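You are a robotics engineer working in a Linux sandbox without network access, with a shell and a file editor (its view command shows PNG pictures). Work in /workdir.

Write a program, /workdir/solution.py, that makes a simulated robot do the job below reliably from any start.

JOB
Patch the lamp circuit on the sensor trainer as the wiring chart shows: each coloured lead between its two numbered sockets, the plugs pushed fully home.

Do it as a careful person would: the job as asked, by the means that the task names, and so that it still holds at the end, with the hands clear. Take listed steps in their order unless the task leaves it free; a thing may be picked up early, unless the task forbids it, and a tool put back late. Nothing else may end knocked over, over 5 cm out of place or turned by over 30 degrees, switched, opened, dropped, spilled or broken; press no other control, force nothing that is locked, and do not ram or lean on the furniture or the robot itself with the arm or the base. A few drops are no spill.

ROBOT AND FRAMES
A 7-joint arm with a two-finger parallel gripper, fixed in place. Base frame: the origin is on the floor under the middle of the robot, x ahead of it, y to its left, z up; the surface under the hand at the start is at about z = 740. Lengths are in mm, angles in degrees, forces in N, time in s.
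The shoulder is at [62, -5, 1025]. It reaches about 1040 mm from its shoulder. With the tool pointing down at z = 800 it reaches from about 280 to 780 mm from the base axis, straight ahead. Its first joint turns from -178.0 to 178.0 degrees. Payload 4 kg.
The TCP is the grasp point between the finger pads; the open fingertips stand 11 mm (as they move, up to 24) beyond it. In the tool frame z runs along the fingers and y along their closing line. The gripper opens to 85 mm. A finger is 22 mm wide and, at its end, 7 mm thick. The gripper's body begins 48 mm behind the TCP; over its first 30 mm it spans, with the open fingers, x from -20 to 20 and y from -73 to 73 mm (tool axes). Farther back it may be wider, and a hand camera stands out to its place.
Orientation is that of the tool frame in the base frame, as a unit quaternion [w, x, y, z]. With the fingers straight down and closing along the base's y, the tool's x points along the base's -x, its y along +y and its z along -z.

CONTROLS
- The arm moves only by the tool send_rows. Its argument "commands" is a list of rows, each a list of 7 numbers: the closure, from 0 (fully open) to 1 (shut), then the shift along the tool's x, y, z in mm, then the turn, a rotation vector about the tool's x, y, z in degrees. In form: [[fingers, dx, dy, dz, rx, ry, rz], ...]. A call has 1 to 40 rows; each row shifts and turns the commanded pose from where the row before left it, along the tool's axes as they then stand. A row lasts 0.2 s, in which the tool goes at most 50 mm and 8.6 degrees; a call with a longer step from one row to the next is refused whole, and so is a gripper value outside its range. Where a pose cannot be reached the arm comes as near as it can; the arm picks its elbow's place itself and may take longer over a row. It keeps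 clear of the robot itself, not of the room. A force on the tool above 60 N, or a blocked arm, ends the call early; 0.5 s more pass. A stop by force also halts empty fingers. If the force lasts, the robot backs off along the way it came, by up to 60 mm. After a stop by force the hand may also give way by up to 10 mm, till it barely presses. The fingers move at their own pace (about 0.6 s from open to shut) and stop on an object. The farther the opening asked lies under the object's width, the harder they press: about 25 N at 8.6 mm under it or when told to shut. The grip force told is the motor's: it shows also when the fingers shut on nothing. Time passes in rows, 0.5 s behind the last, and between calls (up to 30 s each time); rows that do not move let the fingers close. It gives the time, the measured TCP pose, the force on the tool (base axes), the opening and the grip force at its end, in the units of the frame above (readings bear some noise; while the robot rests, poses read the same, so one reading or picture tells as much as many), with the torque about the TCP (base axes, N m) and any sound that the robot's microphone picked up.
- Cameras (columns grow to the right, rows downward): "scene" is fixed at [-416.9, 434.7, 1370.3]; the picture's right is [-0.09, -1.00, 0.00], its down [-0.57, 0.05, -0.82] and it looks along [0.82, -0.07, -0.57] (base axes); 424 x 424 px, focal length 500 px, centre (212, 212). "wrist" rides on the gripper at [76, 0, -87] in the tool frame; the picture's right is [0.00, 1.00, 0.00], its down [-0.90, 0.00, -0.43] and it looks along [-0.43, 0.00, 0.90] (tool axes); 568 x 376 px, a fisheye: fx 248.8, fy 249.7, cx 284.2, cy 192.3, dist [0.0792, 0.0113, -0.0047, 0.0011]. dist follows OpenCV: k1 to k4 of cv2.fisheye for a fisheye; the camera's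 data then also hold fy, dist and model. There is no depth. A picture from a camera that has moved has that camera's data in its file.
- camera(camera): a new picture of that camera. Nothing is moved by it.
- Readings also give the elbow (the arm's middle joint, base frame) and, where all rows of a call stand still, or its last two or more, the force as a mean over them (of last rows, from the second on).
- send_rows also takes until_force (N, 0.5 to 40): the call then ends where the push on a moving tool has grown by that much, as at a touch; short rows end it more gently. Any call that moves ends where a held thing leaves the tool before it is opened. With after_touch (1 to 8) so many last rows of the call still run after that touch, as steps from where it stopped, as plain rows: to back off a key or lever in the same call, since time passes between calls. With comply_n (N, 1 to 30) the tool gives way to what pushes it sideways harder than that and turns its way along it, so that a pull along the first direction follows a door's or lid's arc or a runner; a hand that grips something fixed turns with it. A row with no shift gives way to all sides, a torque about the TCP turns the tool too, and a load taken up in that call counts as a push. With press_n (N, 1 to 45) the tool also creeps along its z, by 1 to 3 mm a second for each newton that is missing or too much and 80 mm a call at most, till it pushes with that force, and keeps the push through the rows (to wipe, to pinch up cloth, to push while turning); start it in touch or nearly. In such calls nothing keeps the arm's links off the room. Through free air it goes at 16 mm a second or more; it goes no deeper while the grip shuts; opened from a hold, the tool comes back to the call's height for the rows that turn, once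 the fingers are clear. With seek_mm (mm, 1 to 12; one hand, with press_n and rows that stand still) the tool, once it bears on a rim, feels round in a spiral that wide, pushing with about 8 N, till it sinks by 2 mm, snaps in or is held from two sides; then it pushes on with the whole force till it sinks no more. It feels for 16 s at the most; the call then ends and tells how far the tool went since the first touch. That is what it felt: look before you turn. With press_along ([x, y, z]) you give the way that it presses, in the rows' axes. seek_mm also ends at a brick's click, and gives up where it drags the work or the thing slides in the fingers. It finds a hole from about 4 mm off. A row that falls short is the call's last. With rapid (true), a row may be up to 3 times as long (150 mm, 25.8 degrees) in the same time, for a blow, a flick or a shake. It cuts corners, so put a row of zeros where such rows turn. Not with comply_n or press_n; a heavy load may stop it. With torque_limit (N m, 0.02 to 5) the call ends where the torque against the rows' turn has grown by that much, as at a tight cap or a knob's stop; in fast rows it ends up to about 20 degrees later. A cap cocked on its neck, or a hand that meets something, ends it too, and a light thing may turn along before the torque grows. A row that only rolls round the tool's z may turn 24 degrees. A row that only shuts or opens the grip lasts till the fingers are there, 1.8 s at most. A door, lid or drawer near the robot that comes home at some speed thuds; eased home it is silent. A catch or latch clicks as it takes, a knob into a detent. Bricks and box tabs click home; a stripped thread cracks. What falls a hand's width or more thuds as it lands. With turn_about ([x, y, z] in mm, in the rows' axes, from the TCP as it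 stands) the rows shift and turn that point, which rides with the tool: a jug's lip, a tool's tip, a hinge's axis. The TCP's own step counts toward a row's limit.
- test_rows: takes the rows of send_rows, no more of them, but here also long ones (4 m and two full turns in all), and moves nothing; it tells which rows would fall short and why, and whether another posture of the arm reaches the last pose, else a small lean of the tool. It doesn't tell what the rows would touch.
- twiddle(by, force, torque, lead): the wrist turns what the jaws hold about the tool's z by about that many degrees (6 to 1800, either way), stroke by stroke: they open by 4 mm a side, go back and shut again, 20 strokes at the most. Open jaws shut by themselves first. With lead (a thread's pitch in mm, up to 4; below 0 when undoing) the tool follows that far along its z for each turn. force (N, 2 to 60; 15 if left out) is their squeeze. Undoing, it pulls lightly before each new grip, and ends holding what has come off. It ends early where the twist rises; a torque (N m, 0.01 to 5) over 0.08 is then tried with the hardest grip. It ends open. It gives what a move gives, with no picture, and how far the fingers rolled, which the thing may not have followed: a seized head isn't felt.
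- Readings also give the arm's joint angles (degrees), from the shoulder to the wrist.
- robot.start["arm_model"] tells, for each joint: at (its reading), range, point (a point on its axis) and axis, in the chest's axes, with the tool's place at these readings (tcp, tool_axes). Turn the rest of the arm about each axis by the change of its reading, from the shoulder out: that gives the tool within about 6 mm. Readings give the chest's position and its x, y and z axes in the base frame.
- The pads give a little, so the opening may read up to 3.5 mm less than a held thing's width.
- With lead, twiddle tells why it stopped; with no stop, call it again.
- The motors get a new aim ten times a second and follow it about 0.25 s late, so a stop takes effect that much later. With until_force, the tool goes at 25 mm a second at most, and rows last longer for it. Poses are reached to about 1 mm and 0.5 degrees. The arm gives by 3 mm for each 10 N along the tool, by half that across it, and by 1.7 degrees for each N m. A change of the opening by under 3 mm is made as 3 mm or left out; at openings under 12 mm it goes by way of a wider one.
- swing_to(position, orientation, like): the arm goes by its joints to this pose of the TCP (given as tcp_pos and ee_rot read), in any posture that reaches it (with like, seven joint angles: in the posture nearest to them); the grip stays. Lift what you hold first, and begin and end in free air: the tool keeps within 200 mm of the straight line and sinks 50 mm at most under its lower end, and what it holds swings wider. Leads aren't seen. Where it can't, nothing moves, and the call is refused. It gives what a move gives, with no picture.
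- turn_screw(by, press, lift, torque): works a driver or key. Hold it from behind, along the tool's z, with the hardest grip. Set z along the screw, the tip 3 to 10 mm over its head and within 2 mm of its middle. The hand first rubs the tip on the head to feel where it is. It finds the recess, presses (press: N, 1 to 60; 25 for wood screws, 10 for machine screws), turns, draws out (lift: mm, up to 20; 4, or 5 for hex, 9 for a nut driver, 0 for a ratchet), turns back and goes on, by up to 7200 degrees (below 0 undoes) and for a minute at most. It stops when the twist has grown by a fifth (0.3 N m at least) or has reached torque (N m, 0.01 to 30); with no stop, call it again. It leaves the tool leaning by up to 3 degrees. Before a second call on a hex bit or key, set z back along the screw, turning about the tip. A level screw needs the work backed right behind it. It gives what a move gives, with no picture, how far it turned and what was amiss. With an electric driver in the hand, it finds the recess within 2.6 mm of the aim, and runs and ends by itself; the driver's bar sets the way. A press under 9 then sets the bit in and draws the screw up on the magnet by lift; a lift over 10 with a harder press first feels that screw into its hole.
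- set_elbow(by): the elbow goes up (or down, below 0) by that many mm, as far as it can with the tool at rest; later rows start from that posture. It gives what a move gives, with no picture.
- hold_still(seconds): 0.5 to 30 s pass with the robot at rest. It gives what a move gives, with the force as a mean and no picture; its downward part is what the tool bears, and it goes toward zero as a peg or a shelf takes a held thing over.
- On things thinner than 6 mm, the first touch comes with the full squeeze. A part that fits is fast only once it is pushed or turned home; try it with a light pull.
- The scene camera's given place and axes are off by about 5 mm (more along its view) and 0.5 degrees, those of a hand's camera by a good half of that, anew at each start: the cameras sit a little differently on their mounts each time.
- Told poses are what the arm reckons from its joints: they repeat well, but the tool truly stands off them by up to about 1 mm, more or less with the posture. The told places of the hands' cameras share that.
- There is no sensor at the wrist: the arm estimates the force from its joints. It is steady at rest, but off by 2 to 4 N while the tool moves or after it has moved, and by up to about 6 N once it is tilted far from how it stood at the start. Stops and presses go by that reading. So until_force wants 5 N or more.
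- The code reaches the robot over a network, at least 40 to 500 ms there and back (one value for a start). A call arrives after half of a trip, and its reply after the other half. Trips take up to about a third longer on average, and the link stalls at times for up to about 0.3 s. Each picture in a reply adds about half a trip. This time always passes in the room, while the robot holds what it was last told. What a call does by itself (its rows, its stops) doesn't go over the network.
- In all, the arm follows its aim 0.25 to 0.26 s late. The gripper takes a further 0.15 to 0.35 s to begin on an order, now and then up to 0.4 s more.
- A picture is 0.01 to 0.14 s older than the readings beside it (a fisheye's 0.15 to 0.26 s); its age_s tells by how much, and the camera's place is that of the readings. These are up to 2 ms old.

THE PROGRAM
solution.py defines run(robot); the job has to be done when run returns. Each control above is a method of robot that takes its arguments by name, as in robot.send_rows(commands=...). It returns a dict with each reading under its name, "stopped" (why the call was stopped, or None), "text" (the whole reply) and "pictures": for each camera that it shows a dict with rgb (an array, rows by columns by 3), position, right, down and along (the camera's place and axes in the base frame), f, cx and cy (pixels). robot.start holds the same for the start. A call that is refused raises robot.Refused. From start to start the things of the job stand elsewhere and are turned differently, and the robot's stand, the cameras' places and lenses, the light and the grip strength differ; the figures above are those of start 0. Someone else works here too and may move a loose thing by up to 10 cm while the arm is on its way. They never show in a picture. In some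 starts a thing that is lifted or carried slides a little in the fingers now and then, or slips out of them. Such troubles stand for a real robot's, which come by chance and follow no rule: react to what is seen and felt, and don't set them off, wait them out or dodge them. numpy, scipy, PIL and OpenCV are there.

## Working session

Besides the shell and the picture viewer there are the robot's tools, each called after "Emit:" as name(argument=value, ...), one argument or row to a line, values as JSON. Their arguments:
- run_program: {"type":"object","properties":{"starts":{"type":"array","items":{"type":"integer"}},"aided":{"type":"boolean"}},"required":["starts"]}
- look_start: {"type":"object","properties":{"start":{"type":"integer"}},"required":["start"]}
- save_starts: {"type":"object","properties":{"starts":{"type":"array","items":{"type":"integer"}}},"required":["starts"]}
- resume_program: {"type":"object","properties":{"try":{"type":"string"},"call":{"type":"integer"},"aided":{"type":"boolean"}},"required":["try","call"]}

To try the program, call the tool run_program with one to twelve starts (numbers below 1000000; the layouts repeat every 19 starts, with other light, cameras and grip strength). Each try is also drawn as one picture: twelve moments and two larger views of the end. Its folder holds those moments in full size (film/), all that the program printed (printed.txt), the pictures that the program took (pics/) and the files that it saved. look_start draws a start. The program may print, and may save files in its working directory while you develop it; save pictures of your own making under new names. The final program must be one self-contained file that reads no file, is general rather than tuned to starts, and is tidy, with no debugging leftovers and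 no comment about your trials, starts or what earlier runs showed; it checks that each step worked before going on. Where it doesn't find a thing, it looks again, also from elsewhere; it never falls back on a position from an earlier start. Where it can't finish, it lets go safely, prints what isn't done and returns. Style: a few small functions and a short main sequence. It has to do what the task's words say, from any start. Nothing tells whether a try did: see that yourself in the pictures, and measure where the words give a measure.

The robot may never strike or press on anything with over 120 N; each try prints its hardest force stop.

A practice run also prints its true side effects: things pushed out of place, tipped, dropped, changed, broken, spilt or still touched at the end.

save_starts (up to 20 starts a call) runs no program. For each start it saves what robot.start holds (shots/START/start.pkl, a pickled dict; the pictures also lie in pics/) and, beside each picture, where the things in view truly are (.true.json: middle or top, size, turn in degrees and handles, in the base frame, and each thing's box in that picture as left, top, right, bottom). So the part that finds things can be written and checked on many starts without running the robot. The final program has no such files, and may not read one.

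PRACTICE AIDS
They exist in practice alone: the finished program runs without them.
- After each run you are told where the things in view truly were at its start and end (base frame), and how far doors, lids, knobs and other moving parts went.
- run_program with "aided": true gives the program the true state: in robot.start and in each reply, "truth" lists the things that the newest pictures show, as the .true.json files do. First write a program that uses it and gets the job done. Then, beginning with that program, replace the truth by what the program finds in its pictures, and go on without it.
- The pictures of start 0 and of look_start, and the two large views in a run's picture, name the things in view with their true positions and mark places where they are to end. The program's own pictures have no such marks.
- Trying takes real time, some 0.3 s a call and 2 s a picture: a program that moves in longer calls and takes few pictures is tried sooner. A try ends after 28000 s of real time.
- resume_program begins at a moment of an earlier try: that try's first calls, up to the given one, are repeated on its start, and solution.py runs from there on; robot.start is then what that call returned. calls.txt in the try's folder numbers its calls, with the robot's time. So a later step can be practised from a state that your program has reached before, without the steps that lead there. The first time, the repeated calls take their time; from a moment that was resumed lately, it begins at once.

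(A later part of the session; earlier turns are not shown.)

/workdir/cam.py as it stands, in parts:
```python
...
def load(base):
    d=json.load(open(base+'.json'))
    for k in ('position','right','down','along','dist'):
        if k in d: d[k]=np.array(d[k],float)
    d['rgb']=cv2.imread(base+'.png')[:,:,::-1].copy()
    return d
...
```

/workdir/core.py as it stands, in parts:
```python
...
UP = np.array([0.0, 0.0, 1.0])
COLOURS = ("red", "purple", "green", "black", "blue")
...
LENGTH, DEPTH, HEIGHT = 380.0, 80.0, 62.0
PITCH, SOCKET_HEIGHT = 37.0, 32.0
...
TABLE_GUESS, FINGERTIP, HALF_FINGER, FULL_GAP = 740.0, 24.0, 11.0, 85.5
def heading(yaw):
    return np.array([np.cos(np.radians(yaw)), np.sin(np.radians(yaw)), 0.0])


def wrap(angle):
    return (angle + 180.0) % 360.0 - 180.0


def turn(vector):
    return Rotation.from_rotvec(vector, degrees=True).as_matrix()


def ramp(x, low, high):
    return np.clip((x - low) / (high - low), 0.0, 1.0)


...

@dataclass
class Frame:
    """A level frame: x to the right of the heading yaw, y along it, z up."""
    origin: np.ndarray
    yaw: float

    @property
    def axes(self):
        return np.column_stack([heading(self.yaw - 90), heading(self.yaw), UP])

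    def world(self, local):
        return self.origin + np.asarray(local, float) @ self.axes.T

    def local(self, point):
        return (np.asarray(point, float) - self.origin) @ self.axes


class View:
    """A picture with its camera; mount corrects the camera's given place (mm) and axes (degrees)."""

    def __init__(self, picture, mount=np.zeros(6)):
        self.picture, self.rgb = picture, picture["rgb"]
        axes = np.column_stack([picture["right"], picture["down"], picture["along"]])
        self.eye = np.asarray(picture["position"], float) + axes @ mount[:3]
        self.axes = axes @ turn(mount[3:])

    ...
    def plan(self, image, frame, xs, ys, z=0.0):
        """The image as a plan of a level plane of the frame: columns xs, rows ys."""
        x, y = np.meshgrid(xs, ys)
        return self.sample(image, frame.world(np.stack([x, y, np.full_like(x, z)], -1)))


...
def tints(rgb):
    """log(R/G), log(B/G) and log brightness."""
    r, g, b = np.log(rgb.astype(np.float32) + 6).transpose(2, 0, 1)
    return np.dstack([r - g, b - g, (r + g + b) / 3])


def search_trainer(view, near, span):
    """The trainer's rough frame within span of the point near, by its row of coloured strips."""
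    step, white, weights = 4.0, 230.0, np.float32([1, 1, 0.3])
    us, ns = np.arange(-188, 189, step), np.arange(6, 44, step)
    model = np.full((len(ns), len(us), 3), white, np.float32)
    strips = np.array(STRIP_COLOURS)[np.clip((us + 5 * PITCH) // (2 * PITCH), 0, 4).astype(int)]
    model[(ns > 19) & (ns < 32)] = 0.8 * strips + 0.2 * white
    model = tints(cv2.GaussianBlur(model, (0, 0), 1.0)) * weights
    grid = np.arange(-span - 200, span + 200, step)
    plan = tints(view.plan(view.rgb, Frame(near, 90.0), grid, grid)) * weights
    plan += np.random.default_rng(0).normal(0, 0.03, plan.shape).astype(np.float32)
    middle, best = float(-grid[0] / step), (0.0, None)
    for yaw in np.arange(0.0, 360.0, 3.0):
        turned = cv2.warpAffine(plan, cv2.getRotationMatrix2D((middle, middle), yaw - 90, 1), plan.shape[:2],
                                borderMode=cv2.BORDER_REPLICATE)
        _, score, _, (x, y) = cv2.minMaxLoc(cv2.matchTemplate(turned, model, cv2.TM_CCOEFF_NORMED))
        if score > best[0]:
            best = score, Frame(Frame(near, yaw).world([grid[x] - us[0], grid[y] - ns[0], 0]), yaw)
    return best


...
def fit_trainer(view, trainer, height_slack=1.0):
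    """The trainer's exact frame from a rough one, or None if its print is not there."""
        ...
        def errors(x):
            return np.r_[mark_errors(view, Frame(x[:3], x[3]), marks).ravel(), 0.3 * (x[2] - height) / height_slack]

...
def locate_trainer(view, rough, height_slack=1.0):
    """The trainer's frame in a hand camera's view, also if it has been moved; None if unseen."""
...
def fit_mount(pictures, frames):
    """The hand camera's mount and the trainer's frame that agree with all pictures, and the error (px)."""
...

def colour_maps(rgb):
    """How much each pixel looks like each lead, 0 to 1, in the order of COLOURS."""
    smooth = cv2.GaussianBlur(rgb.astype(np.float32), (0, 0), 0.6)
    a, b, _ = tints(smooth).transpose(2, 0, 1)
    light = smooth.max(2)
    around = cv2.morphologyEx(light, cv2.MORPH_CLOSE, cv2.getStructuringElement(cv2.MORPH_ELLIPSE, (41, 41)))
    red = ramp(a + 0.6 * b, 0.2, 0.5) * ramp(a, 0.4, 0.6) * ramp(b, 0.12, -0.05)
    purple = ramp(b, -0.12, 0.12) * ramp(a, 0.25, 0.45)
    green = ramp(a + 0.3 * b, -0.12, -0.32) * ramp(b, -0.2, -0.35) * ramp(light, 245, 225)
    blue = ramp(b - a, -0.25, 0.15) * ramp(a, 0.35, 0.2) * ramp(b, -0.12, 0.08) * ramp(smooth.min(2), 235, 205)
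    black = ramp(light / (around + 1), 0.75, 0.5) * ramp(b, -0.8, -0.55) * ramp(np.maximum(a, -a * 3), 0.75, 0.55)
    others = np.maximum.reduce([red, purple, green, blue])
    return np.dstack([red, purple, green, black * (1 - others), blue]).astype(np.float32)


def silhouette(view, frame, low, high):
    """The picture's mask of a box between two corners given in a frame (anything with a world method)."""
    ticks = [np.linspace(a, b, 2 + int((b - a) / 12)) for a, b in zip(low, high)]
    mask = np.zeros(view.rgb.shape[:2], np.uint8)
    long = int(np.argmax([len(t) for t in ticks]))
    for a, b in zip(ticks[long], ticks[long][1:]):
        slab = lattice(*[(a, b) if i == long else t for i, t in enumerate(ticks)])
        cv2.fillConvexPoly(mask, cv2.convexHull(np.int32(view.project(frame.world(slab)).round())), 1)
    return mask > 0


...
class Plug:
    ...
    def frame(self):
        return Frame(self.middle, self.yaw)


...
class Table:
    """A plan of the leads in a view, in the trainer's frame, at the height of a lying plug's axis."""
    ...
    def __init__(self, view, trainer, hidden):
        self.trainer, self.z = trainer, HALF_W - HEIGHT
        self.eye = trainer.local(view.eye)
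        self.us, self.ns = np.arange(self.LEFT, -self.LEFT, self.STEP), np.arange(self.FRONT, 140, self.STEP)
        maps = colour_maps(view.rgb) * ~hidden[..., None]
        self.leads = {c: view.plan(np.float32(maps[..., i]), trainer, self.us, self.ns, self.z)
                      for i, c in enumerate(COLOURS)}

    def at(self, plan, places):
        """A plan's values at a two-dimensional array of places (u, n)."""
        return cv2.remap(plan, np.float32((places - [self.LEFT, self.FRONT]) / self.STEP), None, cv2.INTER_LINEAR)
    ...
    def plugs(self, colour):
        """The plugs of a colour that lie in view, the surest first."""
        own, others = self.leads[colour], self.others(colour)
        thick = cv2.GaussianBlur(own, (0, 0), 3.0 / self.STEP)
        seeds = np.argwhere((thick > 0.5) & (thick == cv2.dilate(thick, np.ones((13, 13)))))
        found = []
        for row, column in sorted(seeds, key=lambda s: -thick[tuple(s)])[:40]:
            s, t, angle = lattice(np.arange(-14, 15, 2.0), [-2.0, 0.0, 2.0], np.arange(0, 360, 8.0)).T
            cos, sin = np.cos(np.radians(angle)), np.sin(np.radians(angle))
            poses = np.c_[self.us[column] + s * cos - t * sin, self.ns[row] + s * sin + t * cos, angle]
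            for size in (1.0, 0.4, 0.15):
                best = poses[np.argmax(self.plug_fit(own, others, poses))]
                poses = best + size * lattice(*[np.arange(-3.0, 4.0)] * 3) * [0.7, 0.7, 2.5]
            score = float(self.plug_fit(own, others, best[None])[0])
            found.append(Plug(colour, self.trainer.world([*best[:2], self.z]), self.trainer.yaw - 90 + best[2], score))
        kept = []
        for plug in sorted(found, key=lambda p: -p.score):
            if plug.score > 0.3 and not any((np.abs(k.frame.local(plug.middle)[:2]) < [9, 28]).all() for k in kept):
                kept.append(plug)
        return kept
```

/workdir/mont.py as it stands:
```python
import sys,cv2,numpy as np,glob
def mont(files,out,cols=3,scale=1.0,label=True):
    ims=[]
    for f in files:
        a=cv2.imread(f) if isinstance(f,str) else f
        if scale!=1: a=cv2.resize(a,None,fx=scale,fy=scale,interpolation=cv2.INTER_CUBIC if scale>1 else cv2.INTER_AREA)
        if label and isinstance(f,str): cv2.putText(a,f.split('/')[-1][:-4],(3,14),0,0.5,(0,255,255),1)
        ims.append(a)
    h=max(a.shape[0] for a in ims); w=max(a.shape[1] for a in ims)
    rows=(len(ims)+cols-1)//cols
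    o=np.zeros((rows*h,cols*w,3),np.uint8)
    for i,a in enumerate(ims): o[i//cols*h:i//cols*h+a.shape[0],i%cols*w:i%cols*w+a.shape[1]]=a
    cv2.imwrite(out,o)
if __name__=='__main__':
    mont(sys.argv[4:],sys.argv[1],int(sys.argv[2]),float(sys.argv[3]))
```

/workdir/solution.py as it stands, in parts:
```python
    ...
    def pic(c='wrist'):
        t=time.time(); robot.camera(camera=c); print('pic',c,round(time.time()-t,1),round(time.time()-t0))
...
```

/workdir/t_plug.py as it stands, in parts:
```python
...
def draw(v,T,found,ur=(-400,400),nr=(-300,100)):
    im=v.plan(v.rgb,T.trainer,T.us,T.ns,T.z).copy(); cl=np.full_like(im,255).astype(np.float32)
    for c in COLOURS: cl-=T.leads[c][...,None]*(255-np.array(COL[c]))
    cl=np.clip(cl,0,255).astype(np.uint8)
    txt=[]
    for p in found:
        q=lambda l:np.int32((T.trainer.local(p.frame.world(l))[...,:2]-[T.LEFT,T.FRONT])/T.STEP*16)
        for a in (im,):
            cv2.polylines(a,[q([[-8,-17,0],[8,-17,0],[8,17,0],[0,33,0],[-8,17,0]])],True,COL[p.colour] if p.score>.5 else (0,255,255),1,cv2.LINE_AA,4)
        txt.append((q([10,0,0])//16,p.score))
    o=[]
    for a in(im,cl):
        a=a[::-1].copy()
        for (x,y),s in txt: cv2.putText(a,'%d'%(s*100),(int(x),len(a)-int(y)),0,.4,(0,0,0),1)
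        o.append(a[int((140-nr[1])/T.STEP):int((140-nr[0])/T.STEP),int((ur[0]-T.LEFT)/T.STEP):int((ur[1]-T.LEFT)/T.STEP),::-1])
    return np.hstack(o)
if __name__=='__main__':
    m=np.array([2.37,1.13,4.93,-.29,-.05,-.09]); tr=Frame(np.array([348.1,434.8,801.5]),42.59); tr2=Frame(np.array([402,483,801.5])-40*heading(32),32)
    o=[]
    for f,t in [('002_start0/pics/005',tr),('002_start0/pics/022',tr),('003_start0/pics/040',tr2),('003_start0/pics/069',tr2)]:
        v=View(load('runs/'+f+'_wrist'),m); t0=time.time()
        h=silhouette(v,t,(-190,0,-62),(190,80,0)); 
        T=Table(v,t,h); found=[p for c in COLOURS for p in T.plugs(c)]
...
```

View /workdir/v/z.png

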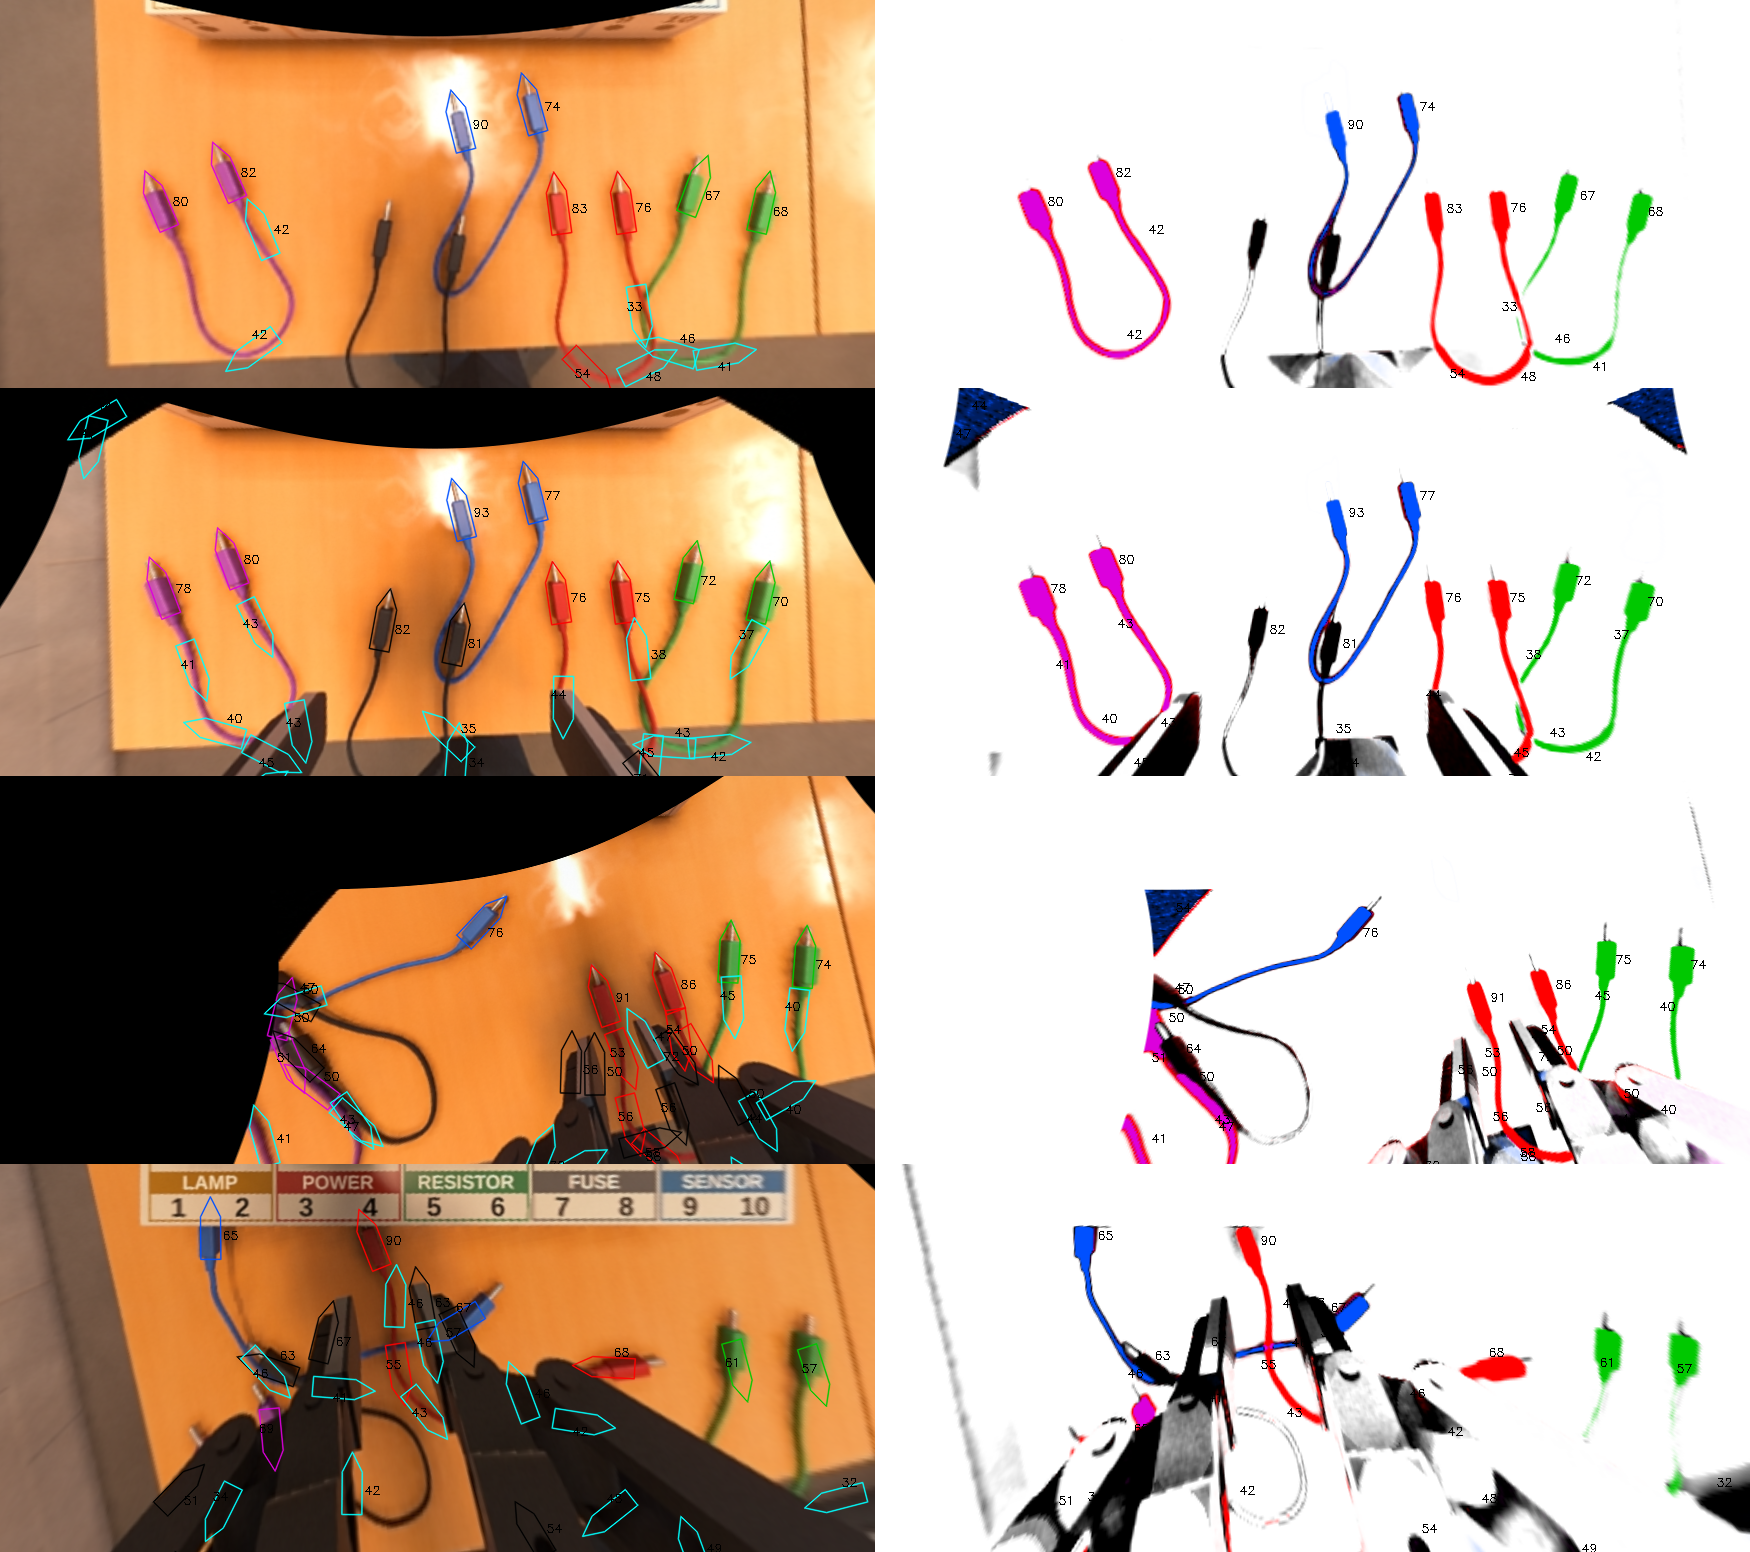

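```bash
cd /workdir; python3 - <<'EOF'
s=open('core.py').read()
a=s.index('@dataclass\nclass Frame'); b=s.index('class View')
s=s[:a]+'''@dataclass
class Frame:
    """An origin and three axes (as columns) in the base frame."""
    origin: np.ndarray
    axes: np.ndarray

    @property
    def yaw(self):
        return np.degrees(np.arctan2(self.axes[1, 1], self.axes[0, 1]))

    def world(self, local):
        return self.origin + np.asarray(local, float) @ self.axes.T

    def local(self, point):
        return (np.asarray(point, float) - self.origin) @ self.axes


def level(origin, yaw):
    """A level frame: y along the heading yaw, x to its right, z up."""
    return Frame(np.asarray(origin, float), np.column_stack([heading(yaw - 90), heading(yaw), UP]))


'''+s[b:]
import re
for x in ['Frame(near, 90.0)','Frame(Frame(near, yaw)','Frame(near, yaw)','Frame(x[:3], x[3])','Frame(self.middle, self.yaw)']:
    s=s.replace(x,x.replace('Frame','level'))
a=s.index('def colour_maps'); b=s.index('def silhouette')
s=s[:a]+'''def disc(size):
    return cv2.getStructuringElement(cv2.MORPH_ELLIPSE, (size, size))


def colour_maps(rgb):
    """How much each pixel looks like each lead, 0 to 1, by the lead's colour."""
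    smooth = cv2.GaussianBlur(rgb.astype(np.float32), (0, 0), 0.6)
    a, b, _ = tints(smooth).transpose(2, 0, 1)
    light = smooth.max(2)
    purple = ramp(b, -0.12, 0.12) * ramp(a, 0.25, 0.45)
    green = ramp(a + 0.3 * b, -0.05, -0.3) * ramp(a, 0.25, 0.05) * ramp(b, -0.2, -0.35) * ramp(light, 235, 215)
    blue = ramp(b - a, -0.3, 0.1) * ramp(a, 0.35, 0.2) * ramp(b, -0.15, 0.05) * ramp(smooth.min(2), 235, 205)
    red = ramp(a + 0.6 * b, 0.25, 0.55) * ramp(a, 0.45, 0.65) * (1 - cv2.dilate(np.maximum(purple, blue), disc(3)))
    wide, narrow = (light / (cv2.morphologyEx(light, cv2.MORPH_CLOSE, disc(size)) + 1) for size in (41, 11))
    black = np.maximum(ramp(wide, 0.75, 0.5) * ramp(b, -0.8, -0.55), ramp(narrow, 0.68, 0.48))
    black *= 1 - cv2.dilate(np.maximum.reduce([red, purple, green, blue]), disc(3))
    return {"red": red, "purple": purple, "green": green, "black": black, "blue": blue}


'''+s[b:]
s=s.replace('''given in a frame (anything with a world method).''','given in a frame.')
s=s.replace('''@dataclass
class Plug:''','''def hand_mask(view, tool, gap):
    """Where the fingers, or the dark corners of the fisheye, fill the picture."""
    tip, side = FINGERTIP - 13 * (gap / FULL_GAP) ** 2, gap / 2
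    rows, columns = np.indices(view.rgb.shape[:2])
    mask = np.hypot(columns - view.picture["cx"], rows - view.picture["cy"]) > 1.17 * view.picture["f"]
    for half, inner, outer, back, front in ((12.5, -1, 10, 40, -1.5), (15, -1, 20, 50, 15), (20, -1, 32, 65, 38),
                                            (20, 10, 48, 80, 50), (20, 20, 66, 92, 64)):
        for sign in (-1, 1):
            near, far = sorted([sign * (side + inner), sign * (side + outer)])
            mask |= silhouette(view, tool, (-half, near, tip - back), (half, far, tip - front))
    return mask | (rows > 340)


@dataclass
class Plug:''')
s=s.replace('''        maps = colour_maps(view.rgb) * ~hidden[..., None]
        self.leads = {c: view.plan(np.float32(maps[..., i]), trainer, self.us, self.ns, self.z)
                      for i, c in enumerate(COLOURS)}
''','''        maps = colour_maps(view.rgb)
        stack = np.dstack([maps[c] * ~hidden for c in COLOURS] + [~hidden]).astype(np.float32)
        *plans, self.seen = map(np.ascontiguousarray,
                                view.plan(stack, trainer, self.us, self.ns, self.z).transpose(2, 0, 1))
        self.leads = dict(zip(COLOURS, plans))
''')
s=s.replace('''        thick = cv2.GaussianBlur(own, (0, 0), 3.0 / self.STEP)
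        seeds = np.argwhere((thick > 0.5) & (thick == cv2.dilate(thick, np.ones((13, 13)))))
''','''        thick = cv2.GaussianBlur(own, (0, 0), 3.0 / self.STEP) - cv2.GaussianBlur(own, (0, 0), 14.0 / self.STEP)
        seeds = np.argwhere((thick > 0.33) & (thick == cv2.dilate(thick, np.ones((15, 15)))))
''').replace("thick[tuple(s)])[:40]","thick[tuple(s)])[:20]")
s+='''

# -------------------------------------------------------------------- the arm

def tool_axes(yaw, lean=0.0):
    """Fingers down, the camera's side toward the heading yaw; a lean tips the fingers that way."""
    return np.column_stack([heading(yaw), heading(yaw - 90), -UP]) @ turn([0, lean, 0])


def bearing(point):
    return np.degrees(np.arctan2(point[1], point[0]))


class Arm:
    """Moves the hand in the base frame and keeps the newest readings."""

    def __init__(self, robot):
        self.robot, self.reading, self.gap = robot, robot.start, FULL_GAP
        self.mount = np.zeros(6)
        self.eye = self.tool.local(robot.start["pictures"]["wrist"]["position"])

    @property
    def tool(self):
        w, x, y, z = self.reading["ee_rot"]
        return Frame(np.array(self.reading["tcp_pos"], float), Rotation.from_quat([x, y, z, w]).as_matrix())

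    @property
    def yaw(self):
        return self.tool.yaw + 90

    @property
    def force(self):
        return np.array(self.reading["contact_force"], float)

    def send(self, steps, **options):
        """Runs rows of shift and turn; False if they were stopped."""
        rows = [[1 - self.gap / FULL_GAP, *map(float, step)] for step in steps]
        for first in range(0, len(rows), 40):
            self.reading = self.robot.send_rows(commands=rows[first:first + 40], **options)
            if self.reading["stopped"]:
                return False
        return True

    def grip(self, gap):
        self.gap = gap
        self.send([np.zeros(6)] * 2)
        return self.reading["finger_gap"]

    def move(self, position, yaw=None, lean=0.0, stride=40.0, rest=0, **options):
        """Goes straight to a pose, turning the way round that the last joint allows."""
        tool, joint = self.tool, self.reading["joint angles"][6]
        start_lean = np.degrees(np.arcsin(tool.axes[:, 2] @ heading(self.yaw)))
        swing = 0.0 if yaw is None else wrap(yaw - self.yaw)
        if abs(swing) > 20:
            twist = joint + wrap(self.yaw - bearing(tool.origin) - joint)
            swing = wrap(yaw - bearing(position)) - twist + wrap(bearing(position) - bearing(tool.origin))
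        shift = position - tool.origin
        count = int(max(np.linalg.norm(shift) / stride, np.hypot(swing, lean - start_lean) / 7.5)) + 1
        axes, steps = tool.axes, []
        for part in np.arange(1, count + 1) / count:
            after = tool_axes(self.yaw + part * swing, start_lean + part * (lean - start_lean))
            steps.append(np.r_[shift @ axes / count, Rotation.from_matrix(axes.T @ after).as_rotvec(degrees=True)])
            axes = after
        return self.send(steps + [np.zeros(6)] * rest, **options)

    def picture(self):
        return self.robot.camera(camera="wrist")["pictures"]["wrist"]

    def look_from(self, eye, yaw, lean=0.0):
        """Takes a picture with the hand's camera at a place."""
        self.move(eye - tool_axes(yaw, lean) @ self.eye, yaw, lean, rest=2)
        return View(self.picture(), self.mount)
'''
open('core.py','w').write(s)
s=open('t_plug.py').read()
s=s.replace("Frame(np.array([348","level(np.array([348").replace("tr2=Frame(","tr2=level(")
s=s.replace("for f,t in [('002_start0/pics/005',tr),('002_start0/pics/022',tr),('003_start0/pics/040',tr2),('003_start0/pics/069',tr2)]","for f,t,g in [('002_start0/pics/005',tr,85),('002_start0/pics/022',tr,85),('003_start0/pics/040',tr2,24),('003_start0/pics/069',tr2,24)]")
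s=s.replace("(190,80,0)); ","(190,80,0))|hand_mask(v,tool_of(v.picture),g)")
s=s.replace("if __name__","""def tool_of(pic):
    M=np.column_stack([pic['right'],pic['down'],pic['along']]); C=np.array([[0,1,0],[-.9026,0,-.4305],[-.4305,0,.9026]]).T
    R=M@C.T; return Frame(pic['position']-R@np.array([77.2,0,-86.5]),R)
if __name__""")
s=s.replace("    cl=np.clip(cl","    cl*=(0.8+0.2*T.seen)[...,None]\n    cl=np.clip(cl")
open('t_plug.py','w').write(s)
EOF
python3 t_plug.py | sed 's/np.float64//g' | cut -c1-100; python3 -c "
import pickle
from core import *
for i in range(0,19,2):
    d=pickle.load(open(f'shots/{i}/start.pkl','rb')); p=d['pictures']['wrist']; w,x,y,z=d['ee_rot']; R=Rotation.from_quat([x,y,z,w]).as_matrix()
    print(((p['position']-d['tcp_pos'])@R).round(1),(p['along']@R).round(3),p['f'],p['fy'],p['cx'],p['cy'],p['dist'],p['rgb'].shape)
"
```

```text
1.0 [('red', 310.0, 268.8, (-38.9)), ('red', 345.0, 231.5, (-38.9)), ('red', 233.1, 184.5, (-0.4)), 
1.0 [('red', 343.7, 230.7, (-39.9)), ('red', 308.8, 268.5, (-38.9)), ('purple', 153.7, 479.9, (-26.9
0.9 [('red', 308.8, 268.0, (-38.5)), ('red', 348.2, 233.4, (-37.5)), ('red', 285.0, 237.8, (143.5)),
0.6 [('red', 309.3, 485.6, (-37.0)), ('green', 386.0, 190.6, (139.0)), ('green', 421.3, 149.2, (-58.
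[ 77.2   0.2 -86.5] [-0.43  -0.     0.903] 248.8 249.7 284.2 192.3 [ 0.0792  0.0113 -0.0047  0.0011] (376, 568, 3)
[ 75.6   0.2 -86.7] [-0.43   0.002  0.903] 248.8 249.7 284.2 192.3 [ 0.0792  0.0113 -0.0047  0.0011] (376, 568, 3)
[ 75.4   0.5 -86.5] [-0.431  0.002  0.902] 248.8 249.7 284.2 192.3 [ 0.0792  0.0113 -0.0047  0.0011] (376, 568, 3)
[ 77.   -0.7 -86.9] [-0.431  0.001  0.902] 248.8 249.7 284.2 192.3 [ 0.0792  0.0113 -0.0047  0.0011] (376, 568, 3)
[ 75.6  -0.2 -86.8] [-0.432  0.001  0.902] 248.8 249.7 284.2 192.3 [ 0.0792  0.0113 -0.0047  0.0011] (376, 568, 3)
[ 77.4   0.3 -86.6] [-0.431 -0.     0.902] 248.8 249.7 284.2 192.3 [ 0.0792  0.0113 -0.0047  0.0011] (376, 568, 3)
[ 75.5  -0.9 -86.6] [-0.431 -0.     0.902] 248.8 249.7 284.2 192.3 [ 0.0792  0.0113 -0.0047  0.0011] (376, 568, 3)
[ 76.7  -1.1 -86.6] [-0.43   0.002  0.903] 248.8 249.7 284.2 192.3 [ 0.0792  0.0113 -0.0047  0.0011] (376, 568, 3)
[ 77.2  -0.2 -86.8] [-0.431 -0.002  0.902] 248.8 249.7 284.2 192.3 [ 0.0792  0.0113 -0.0047  0.0011] (376, 568, 3)
[ 75.4  -0.  -86.6] [-0.432 -0.001  0.902] 248.8 249.7 284.2 192.3 [ 0.0792  0.0113 -0.0047  0.0011] (376, 568, 3)
```

View /workdir/v/z.png

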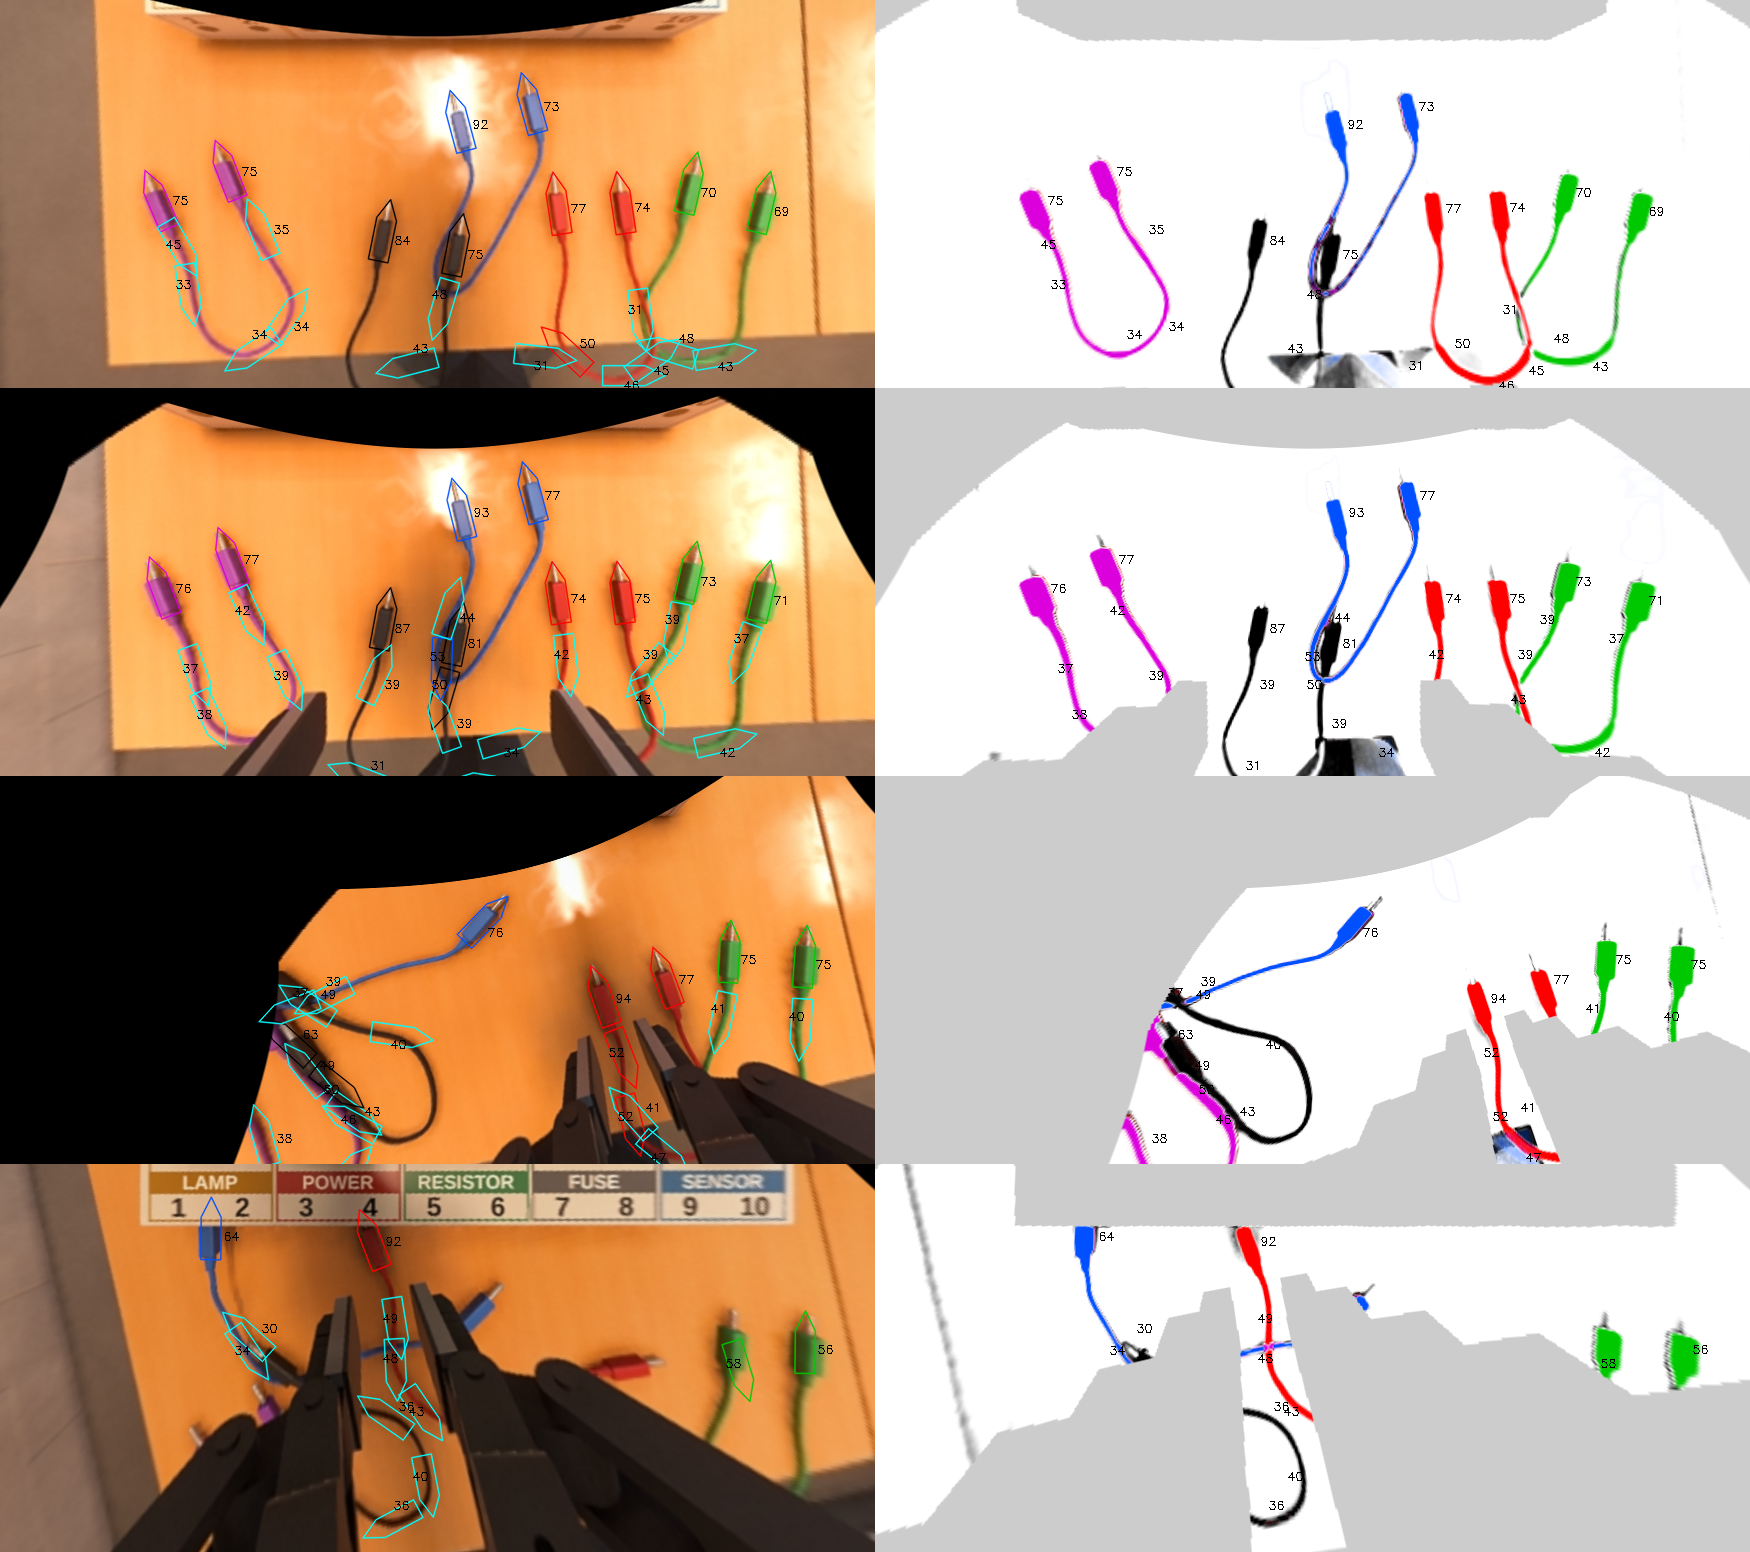

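```bash
cd /workdir; cat > exp2.py <<'EOF'

import time, pickle
WIRING={"black":(2,6),"blue":(1,3),"red":(4,8),"green":(5,9),"purple":(7,10)}
def su(k): return (k-5.5)*PITCH
def r1(x): return np.round(x,1).tolist()
LOG=[]
def run(robot):
    t0=time.time(); arm=Arm(robot)
    def log(kind,view,**kw):
        LOG.append(dict(kind=kind,pic=view.picture,reading={k:v for k,v in arm.reading.items() if k!='pictures'},mount=arm.mount,**kw))
        pickle.dump(LOG,open('log.pkl','wb'))
    score,tr=search_trainer(View(robot.start["pictures"]["scene"]),np.array([400,400,802.]),450)
    pics,frames=[],[]
    for eye,yaw,lean in (((0,20,340),0,30),((-50,40,190),80,0),((50,40,190),-80,0)):
        v=arm.look_from(tr.world(eye),tr.yaw+yaw,lean); f=locate_trainer(v,tr,8); log('cal',v)
        print('cal',None if f is None else (r1(f.origin),r1(f.yaw)),arm.reading['joint angles'])
        if f is not None: tr=f; pics.append(v.picture); frames.append(f)
    arm.mount,tr,err=fit_mount(pics,frames); print('mount',np.round(arm.mount,2),r1(tr.origin),round(tr.yaw,2),err)
    done={}
    def table_of(v,tr):
        h=hand_mask(v,arm.tool,arm.reading['finger_gap'])|silhouette(v,tr,(-191,-1,-62),(191,81,0))|silhouette(v,tr,(-170,40,0),(200,75,22))
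        for k in done: h|=silhouette(v,tr,(su(k)-7,-42,-37),(su(k)+7,0,-23))
        return Table(v,tr,h)
    count=0
    for colour,socks in WIRING.items():
      for half in range(2):
        arm.gap=FULL_GAP
        v=arm.look_from(tr.world((0,-60,260)),tr.yaw,5); f=locate_trainer(v,tr); tr=f or tr
        log('survey',v,tr=(tr.origin,tr.yaw),done=dict(done))
        ps=[p for p in table_of(v,tr).plugs(colour) if p.score>.5][:2-half]
        print('\n==',colour,half,'t',arm.reading['time'],round(time.time()-t0),f is not None,r1(tr.origin),round(tr.yaw,2),[(r1(tr.local(p.middle)[:2]),round(wrap(p.yaw-tr.yaw)),round(p.score,2)) for p in ps])
        if not ps: break
        ps.sort(key=lambda p:tr.local(p.middle)[0])
        if half==0: p,k=(ps[-1],socks[0]) if colour=='purple' else (ps[0],socks[0])
        else: p,k=ps[0],socks[1]
        arm.gap=22
        v=arm.look_from(p.frame.world((0,35,190)),p.yaw); f=fit_trainer(v,tr)
        log('hover',v,tr=(tr.origin,tr.yaw),done=dict(done),colour=colour)
        q=[x for x in table_of(v,tr).plugs(colour) if x.score>.5 and np.linalg.norm(x.middle-p.middle)<25]
        print('hover',None if f is None else (r1(f.origin),round(f.yaw,2)),[(r1(p.frame.local(x.middle)),round(wrap(x.yaw-p.yaw),1),round(x.score,2)) for x in q],arm.reading['joint angles'])
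        if not q: continue
        p=q[0]; table=tr.origin[2]-HEIGHT
        along=(-2,-4,-1)[count%3]; lift=(2,3.5,5,3)[count%4]; lean=(0,0,0,4,0,-4,0)[count%7]
        g=p.frame.world((0,along,0)); g[2]=table+FINGERTIP
        arm.move(g+UP*45,p.yaw); arm.move(g+UP*12,p.yaw,stride=15); ok=arm.move(g-UP*4,p.yaw,stride=1.5,until_force=5)
        touch=arm.tool.origin[2]; print('touch',ok,round(touch-g[2],2),r1(p.frame.local(arm.tool.origin)))
        g2=g+UP*lift-heading(p.yaw)*20*np.sin(np.radians(lean))
        arm.move(g2,p.yaw,lean,rest=1); gap=arm.grip(0)
        tool=arm.tool; mid=tool.local(p.middle); print('grip',gap,'mid',r1(mid),'lean',lean,arm.reading['gripper_force'])
        if not 8<gap<14: arm.grip(22); arm.move(g+UP*100,p.yaw); continue
        arm.move(tool.origin+UP*75,p.yaw,lean,stride=15)
        def tcp_for(tip_local,tip_tool): return tr.world(tip_local)-tool_axes(tr.yaw,lean)@tip_tool
        d=turn([0,lean,0]).T@np.array([1.,0,0]); mid[1]=0; tip=mid+d*31
        zs=SOCKET_HEIGHT-HEIGHT
        arm.move(tcp_for((su(k),-40,zs+50),tip),tr.yaw,lean,stride=20)
        arm.move(tcp_for((su(k),-20,zs),tip),tr.yaw,lean,stride=15,rest=2)
        v=View(arm.picture(),arm.mount); f=fit_trainer(v,tr); tool=arm.tool
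        log('hand',v,tr=(tr.origin,tr.yaw),colour=colour,mid=mid,lean=lean,socket=k,touch=touch-g[2])
        own=colour_maps(v.rgb)[colour]; xs=np.arange(-5,30,.1); ys=np.arange(-9,9,.1)
        m=v.plan(own,tool,xs,ys,mid[2]+5); prof=m[(np.abs(ys)>2.8)&(np.abs(ys)<4.3)].mean(0)
        i=np.where(prof>.5)[0]; front=xs[i[-1]]+.4 if len(i) else mid[0]+15
        m=v.plan(own,tool,np.arange(front-4,front-1.5,.1),ys,mid[2]+3).mean(1); y=float(ys@m/(m.sum()+1e-6))
        print('hand',None if f is None else (r1(f.origin-tr.origin),round(f.yaw-tr.yaw,2)),'front',round(front,1),'exp',round(mid[0]+15,1),'y',round(y,2),'gap',arm.reading['finger_gap'])
        if f is not None: tr=f
        if abs(front-mid[0]-15)<4: tip[0]+=front-mid[0]-15
        if abs(y)<2: tip[1]=y
        def where(): return tr.local(arm.tool.world(tip))-[su(k),0,zs]
        def aim(du,dz,n=-2.5):
            for _ in range(3):
                arm.move(tcp_for((su(k)+du,n,zs+dz),tip),tr.yaw,lean,stride=10,rest=1)
                if np.abs(where()-[du,n,dz]).max()<.3: break
        def push(mm,n): return [np.r_[d*mm,0,0,0]]*n
        if count==0:
            for du,dz in ((0,0),(1,0),(-1,0),(2,0),(-2,0),(3,0),(-3,0),(0,1),(0,-1),(0,2),(0,-2),(0,3),(0,-3),(0,5)):
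                aim(du,dz); w0=where(); ok=arm.send(push(.5,15),until_force=5)
                print('poke',du,dz,r1(w0),'->',r1(where()),ok,r1(arm.force@tr.axes))
                arm.send(push(-(where()[1]+3)/2,2))
        aim(0,0); print('aim',r1(where()),r1(arm.force@tr.axes))
        c=where()[1]
        for s in (2.5,2,2,2,2,2,2,1,1,1,1,1,1,1):
            arm.send(push(s/2,2)+push(0,2)); c+=s
            print('  cmd %.1f'%c,r1(where()),'F',r1(arm.force@tr.axes),arm.reading['finger_gap'],[l for l in arm.reading['text'].split('\n') if 'sound' in l or 'hear' in l])
        arm.send(push(-1,1)); arm.grip(20); done[k]=colour
        arm.move(arm.tool.origin+UP*70,tr.yaw,stride=20)
        if count%3==0:
            v=arm.look_from(tr.world((su(k),-15,110)),tr.yaw); f=fit_trainer(v,tr); log('check',v,tr=(tr.origin,tr.yaw),socket=k,done=dict(done))
            print('check',None if f is None else (r1(tr.local(f.origin)),round(f.yaw-tr.yaw,2)))
        count+=1
    arm.gap=FULL_GAP
    v=arm.look_from(tr.world((0,-60,260)),tr.yaw,5); log('survey',v,tr=(tr.origin,tr.yaw),done=dict(done))
    print('end',time.time()-t0)
EOF
cat core.py exp2.py > solution.py; python3 -c "import solution"
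```

```text
(no output)
```

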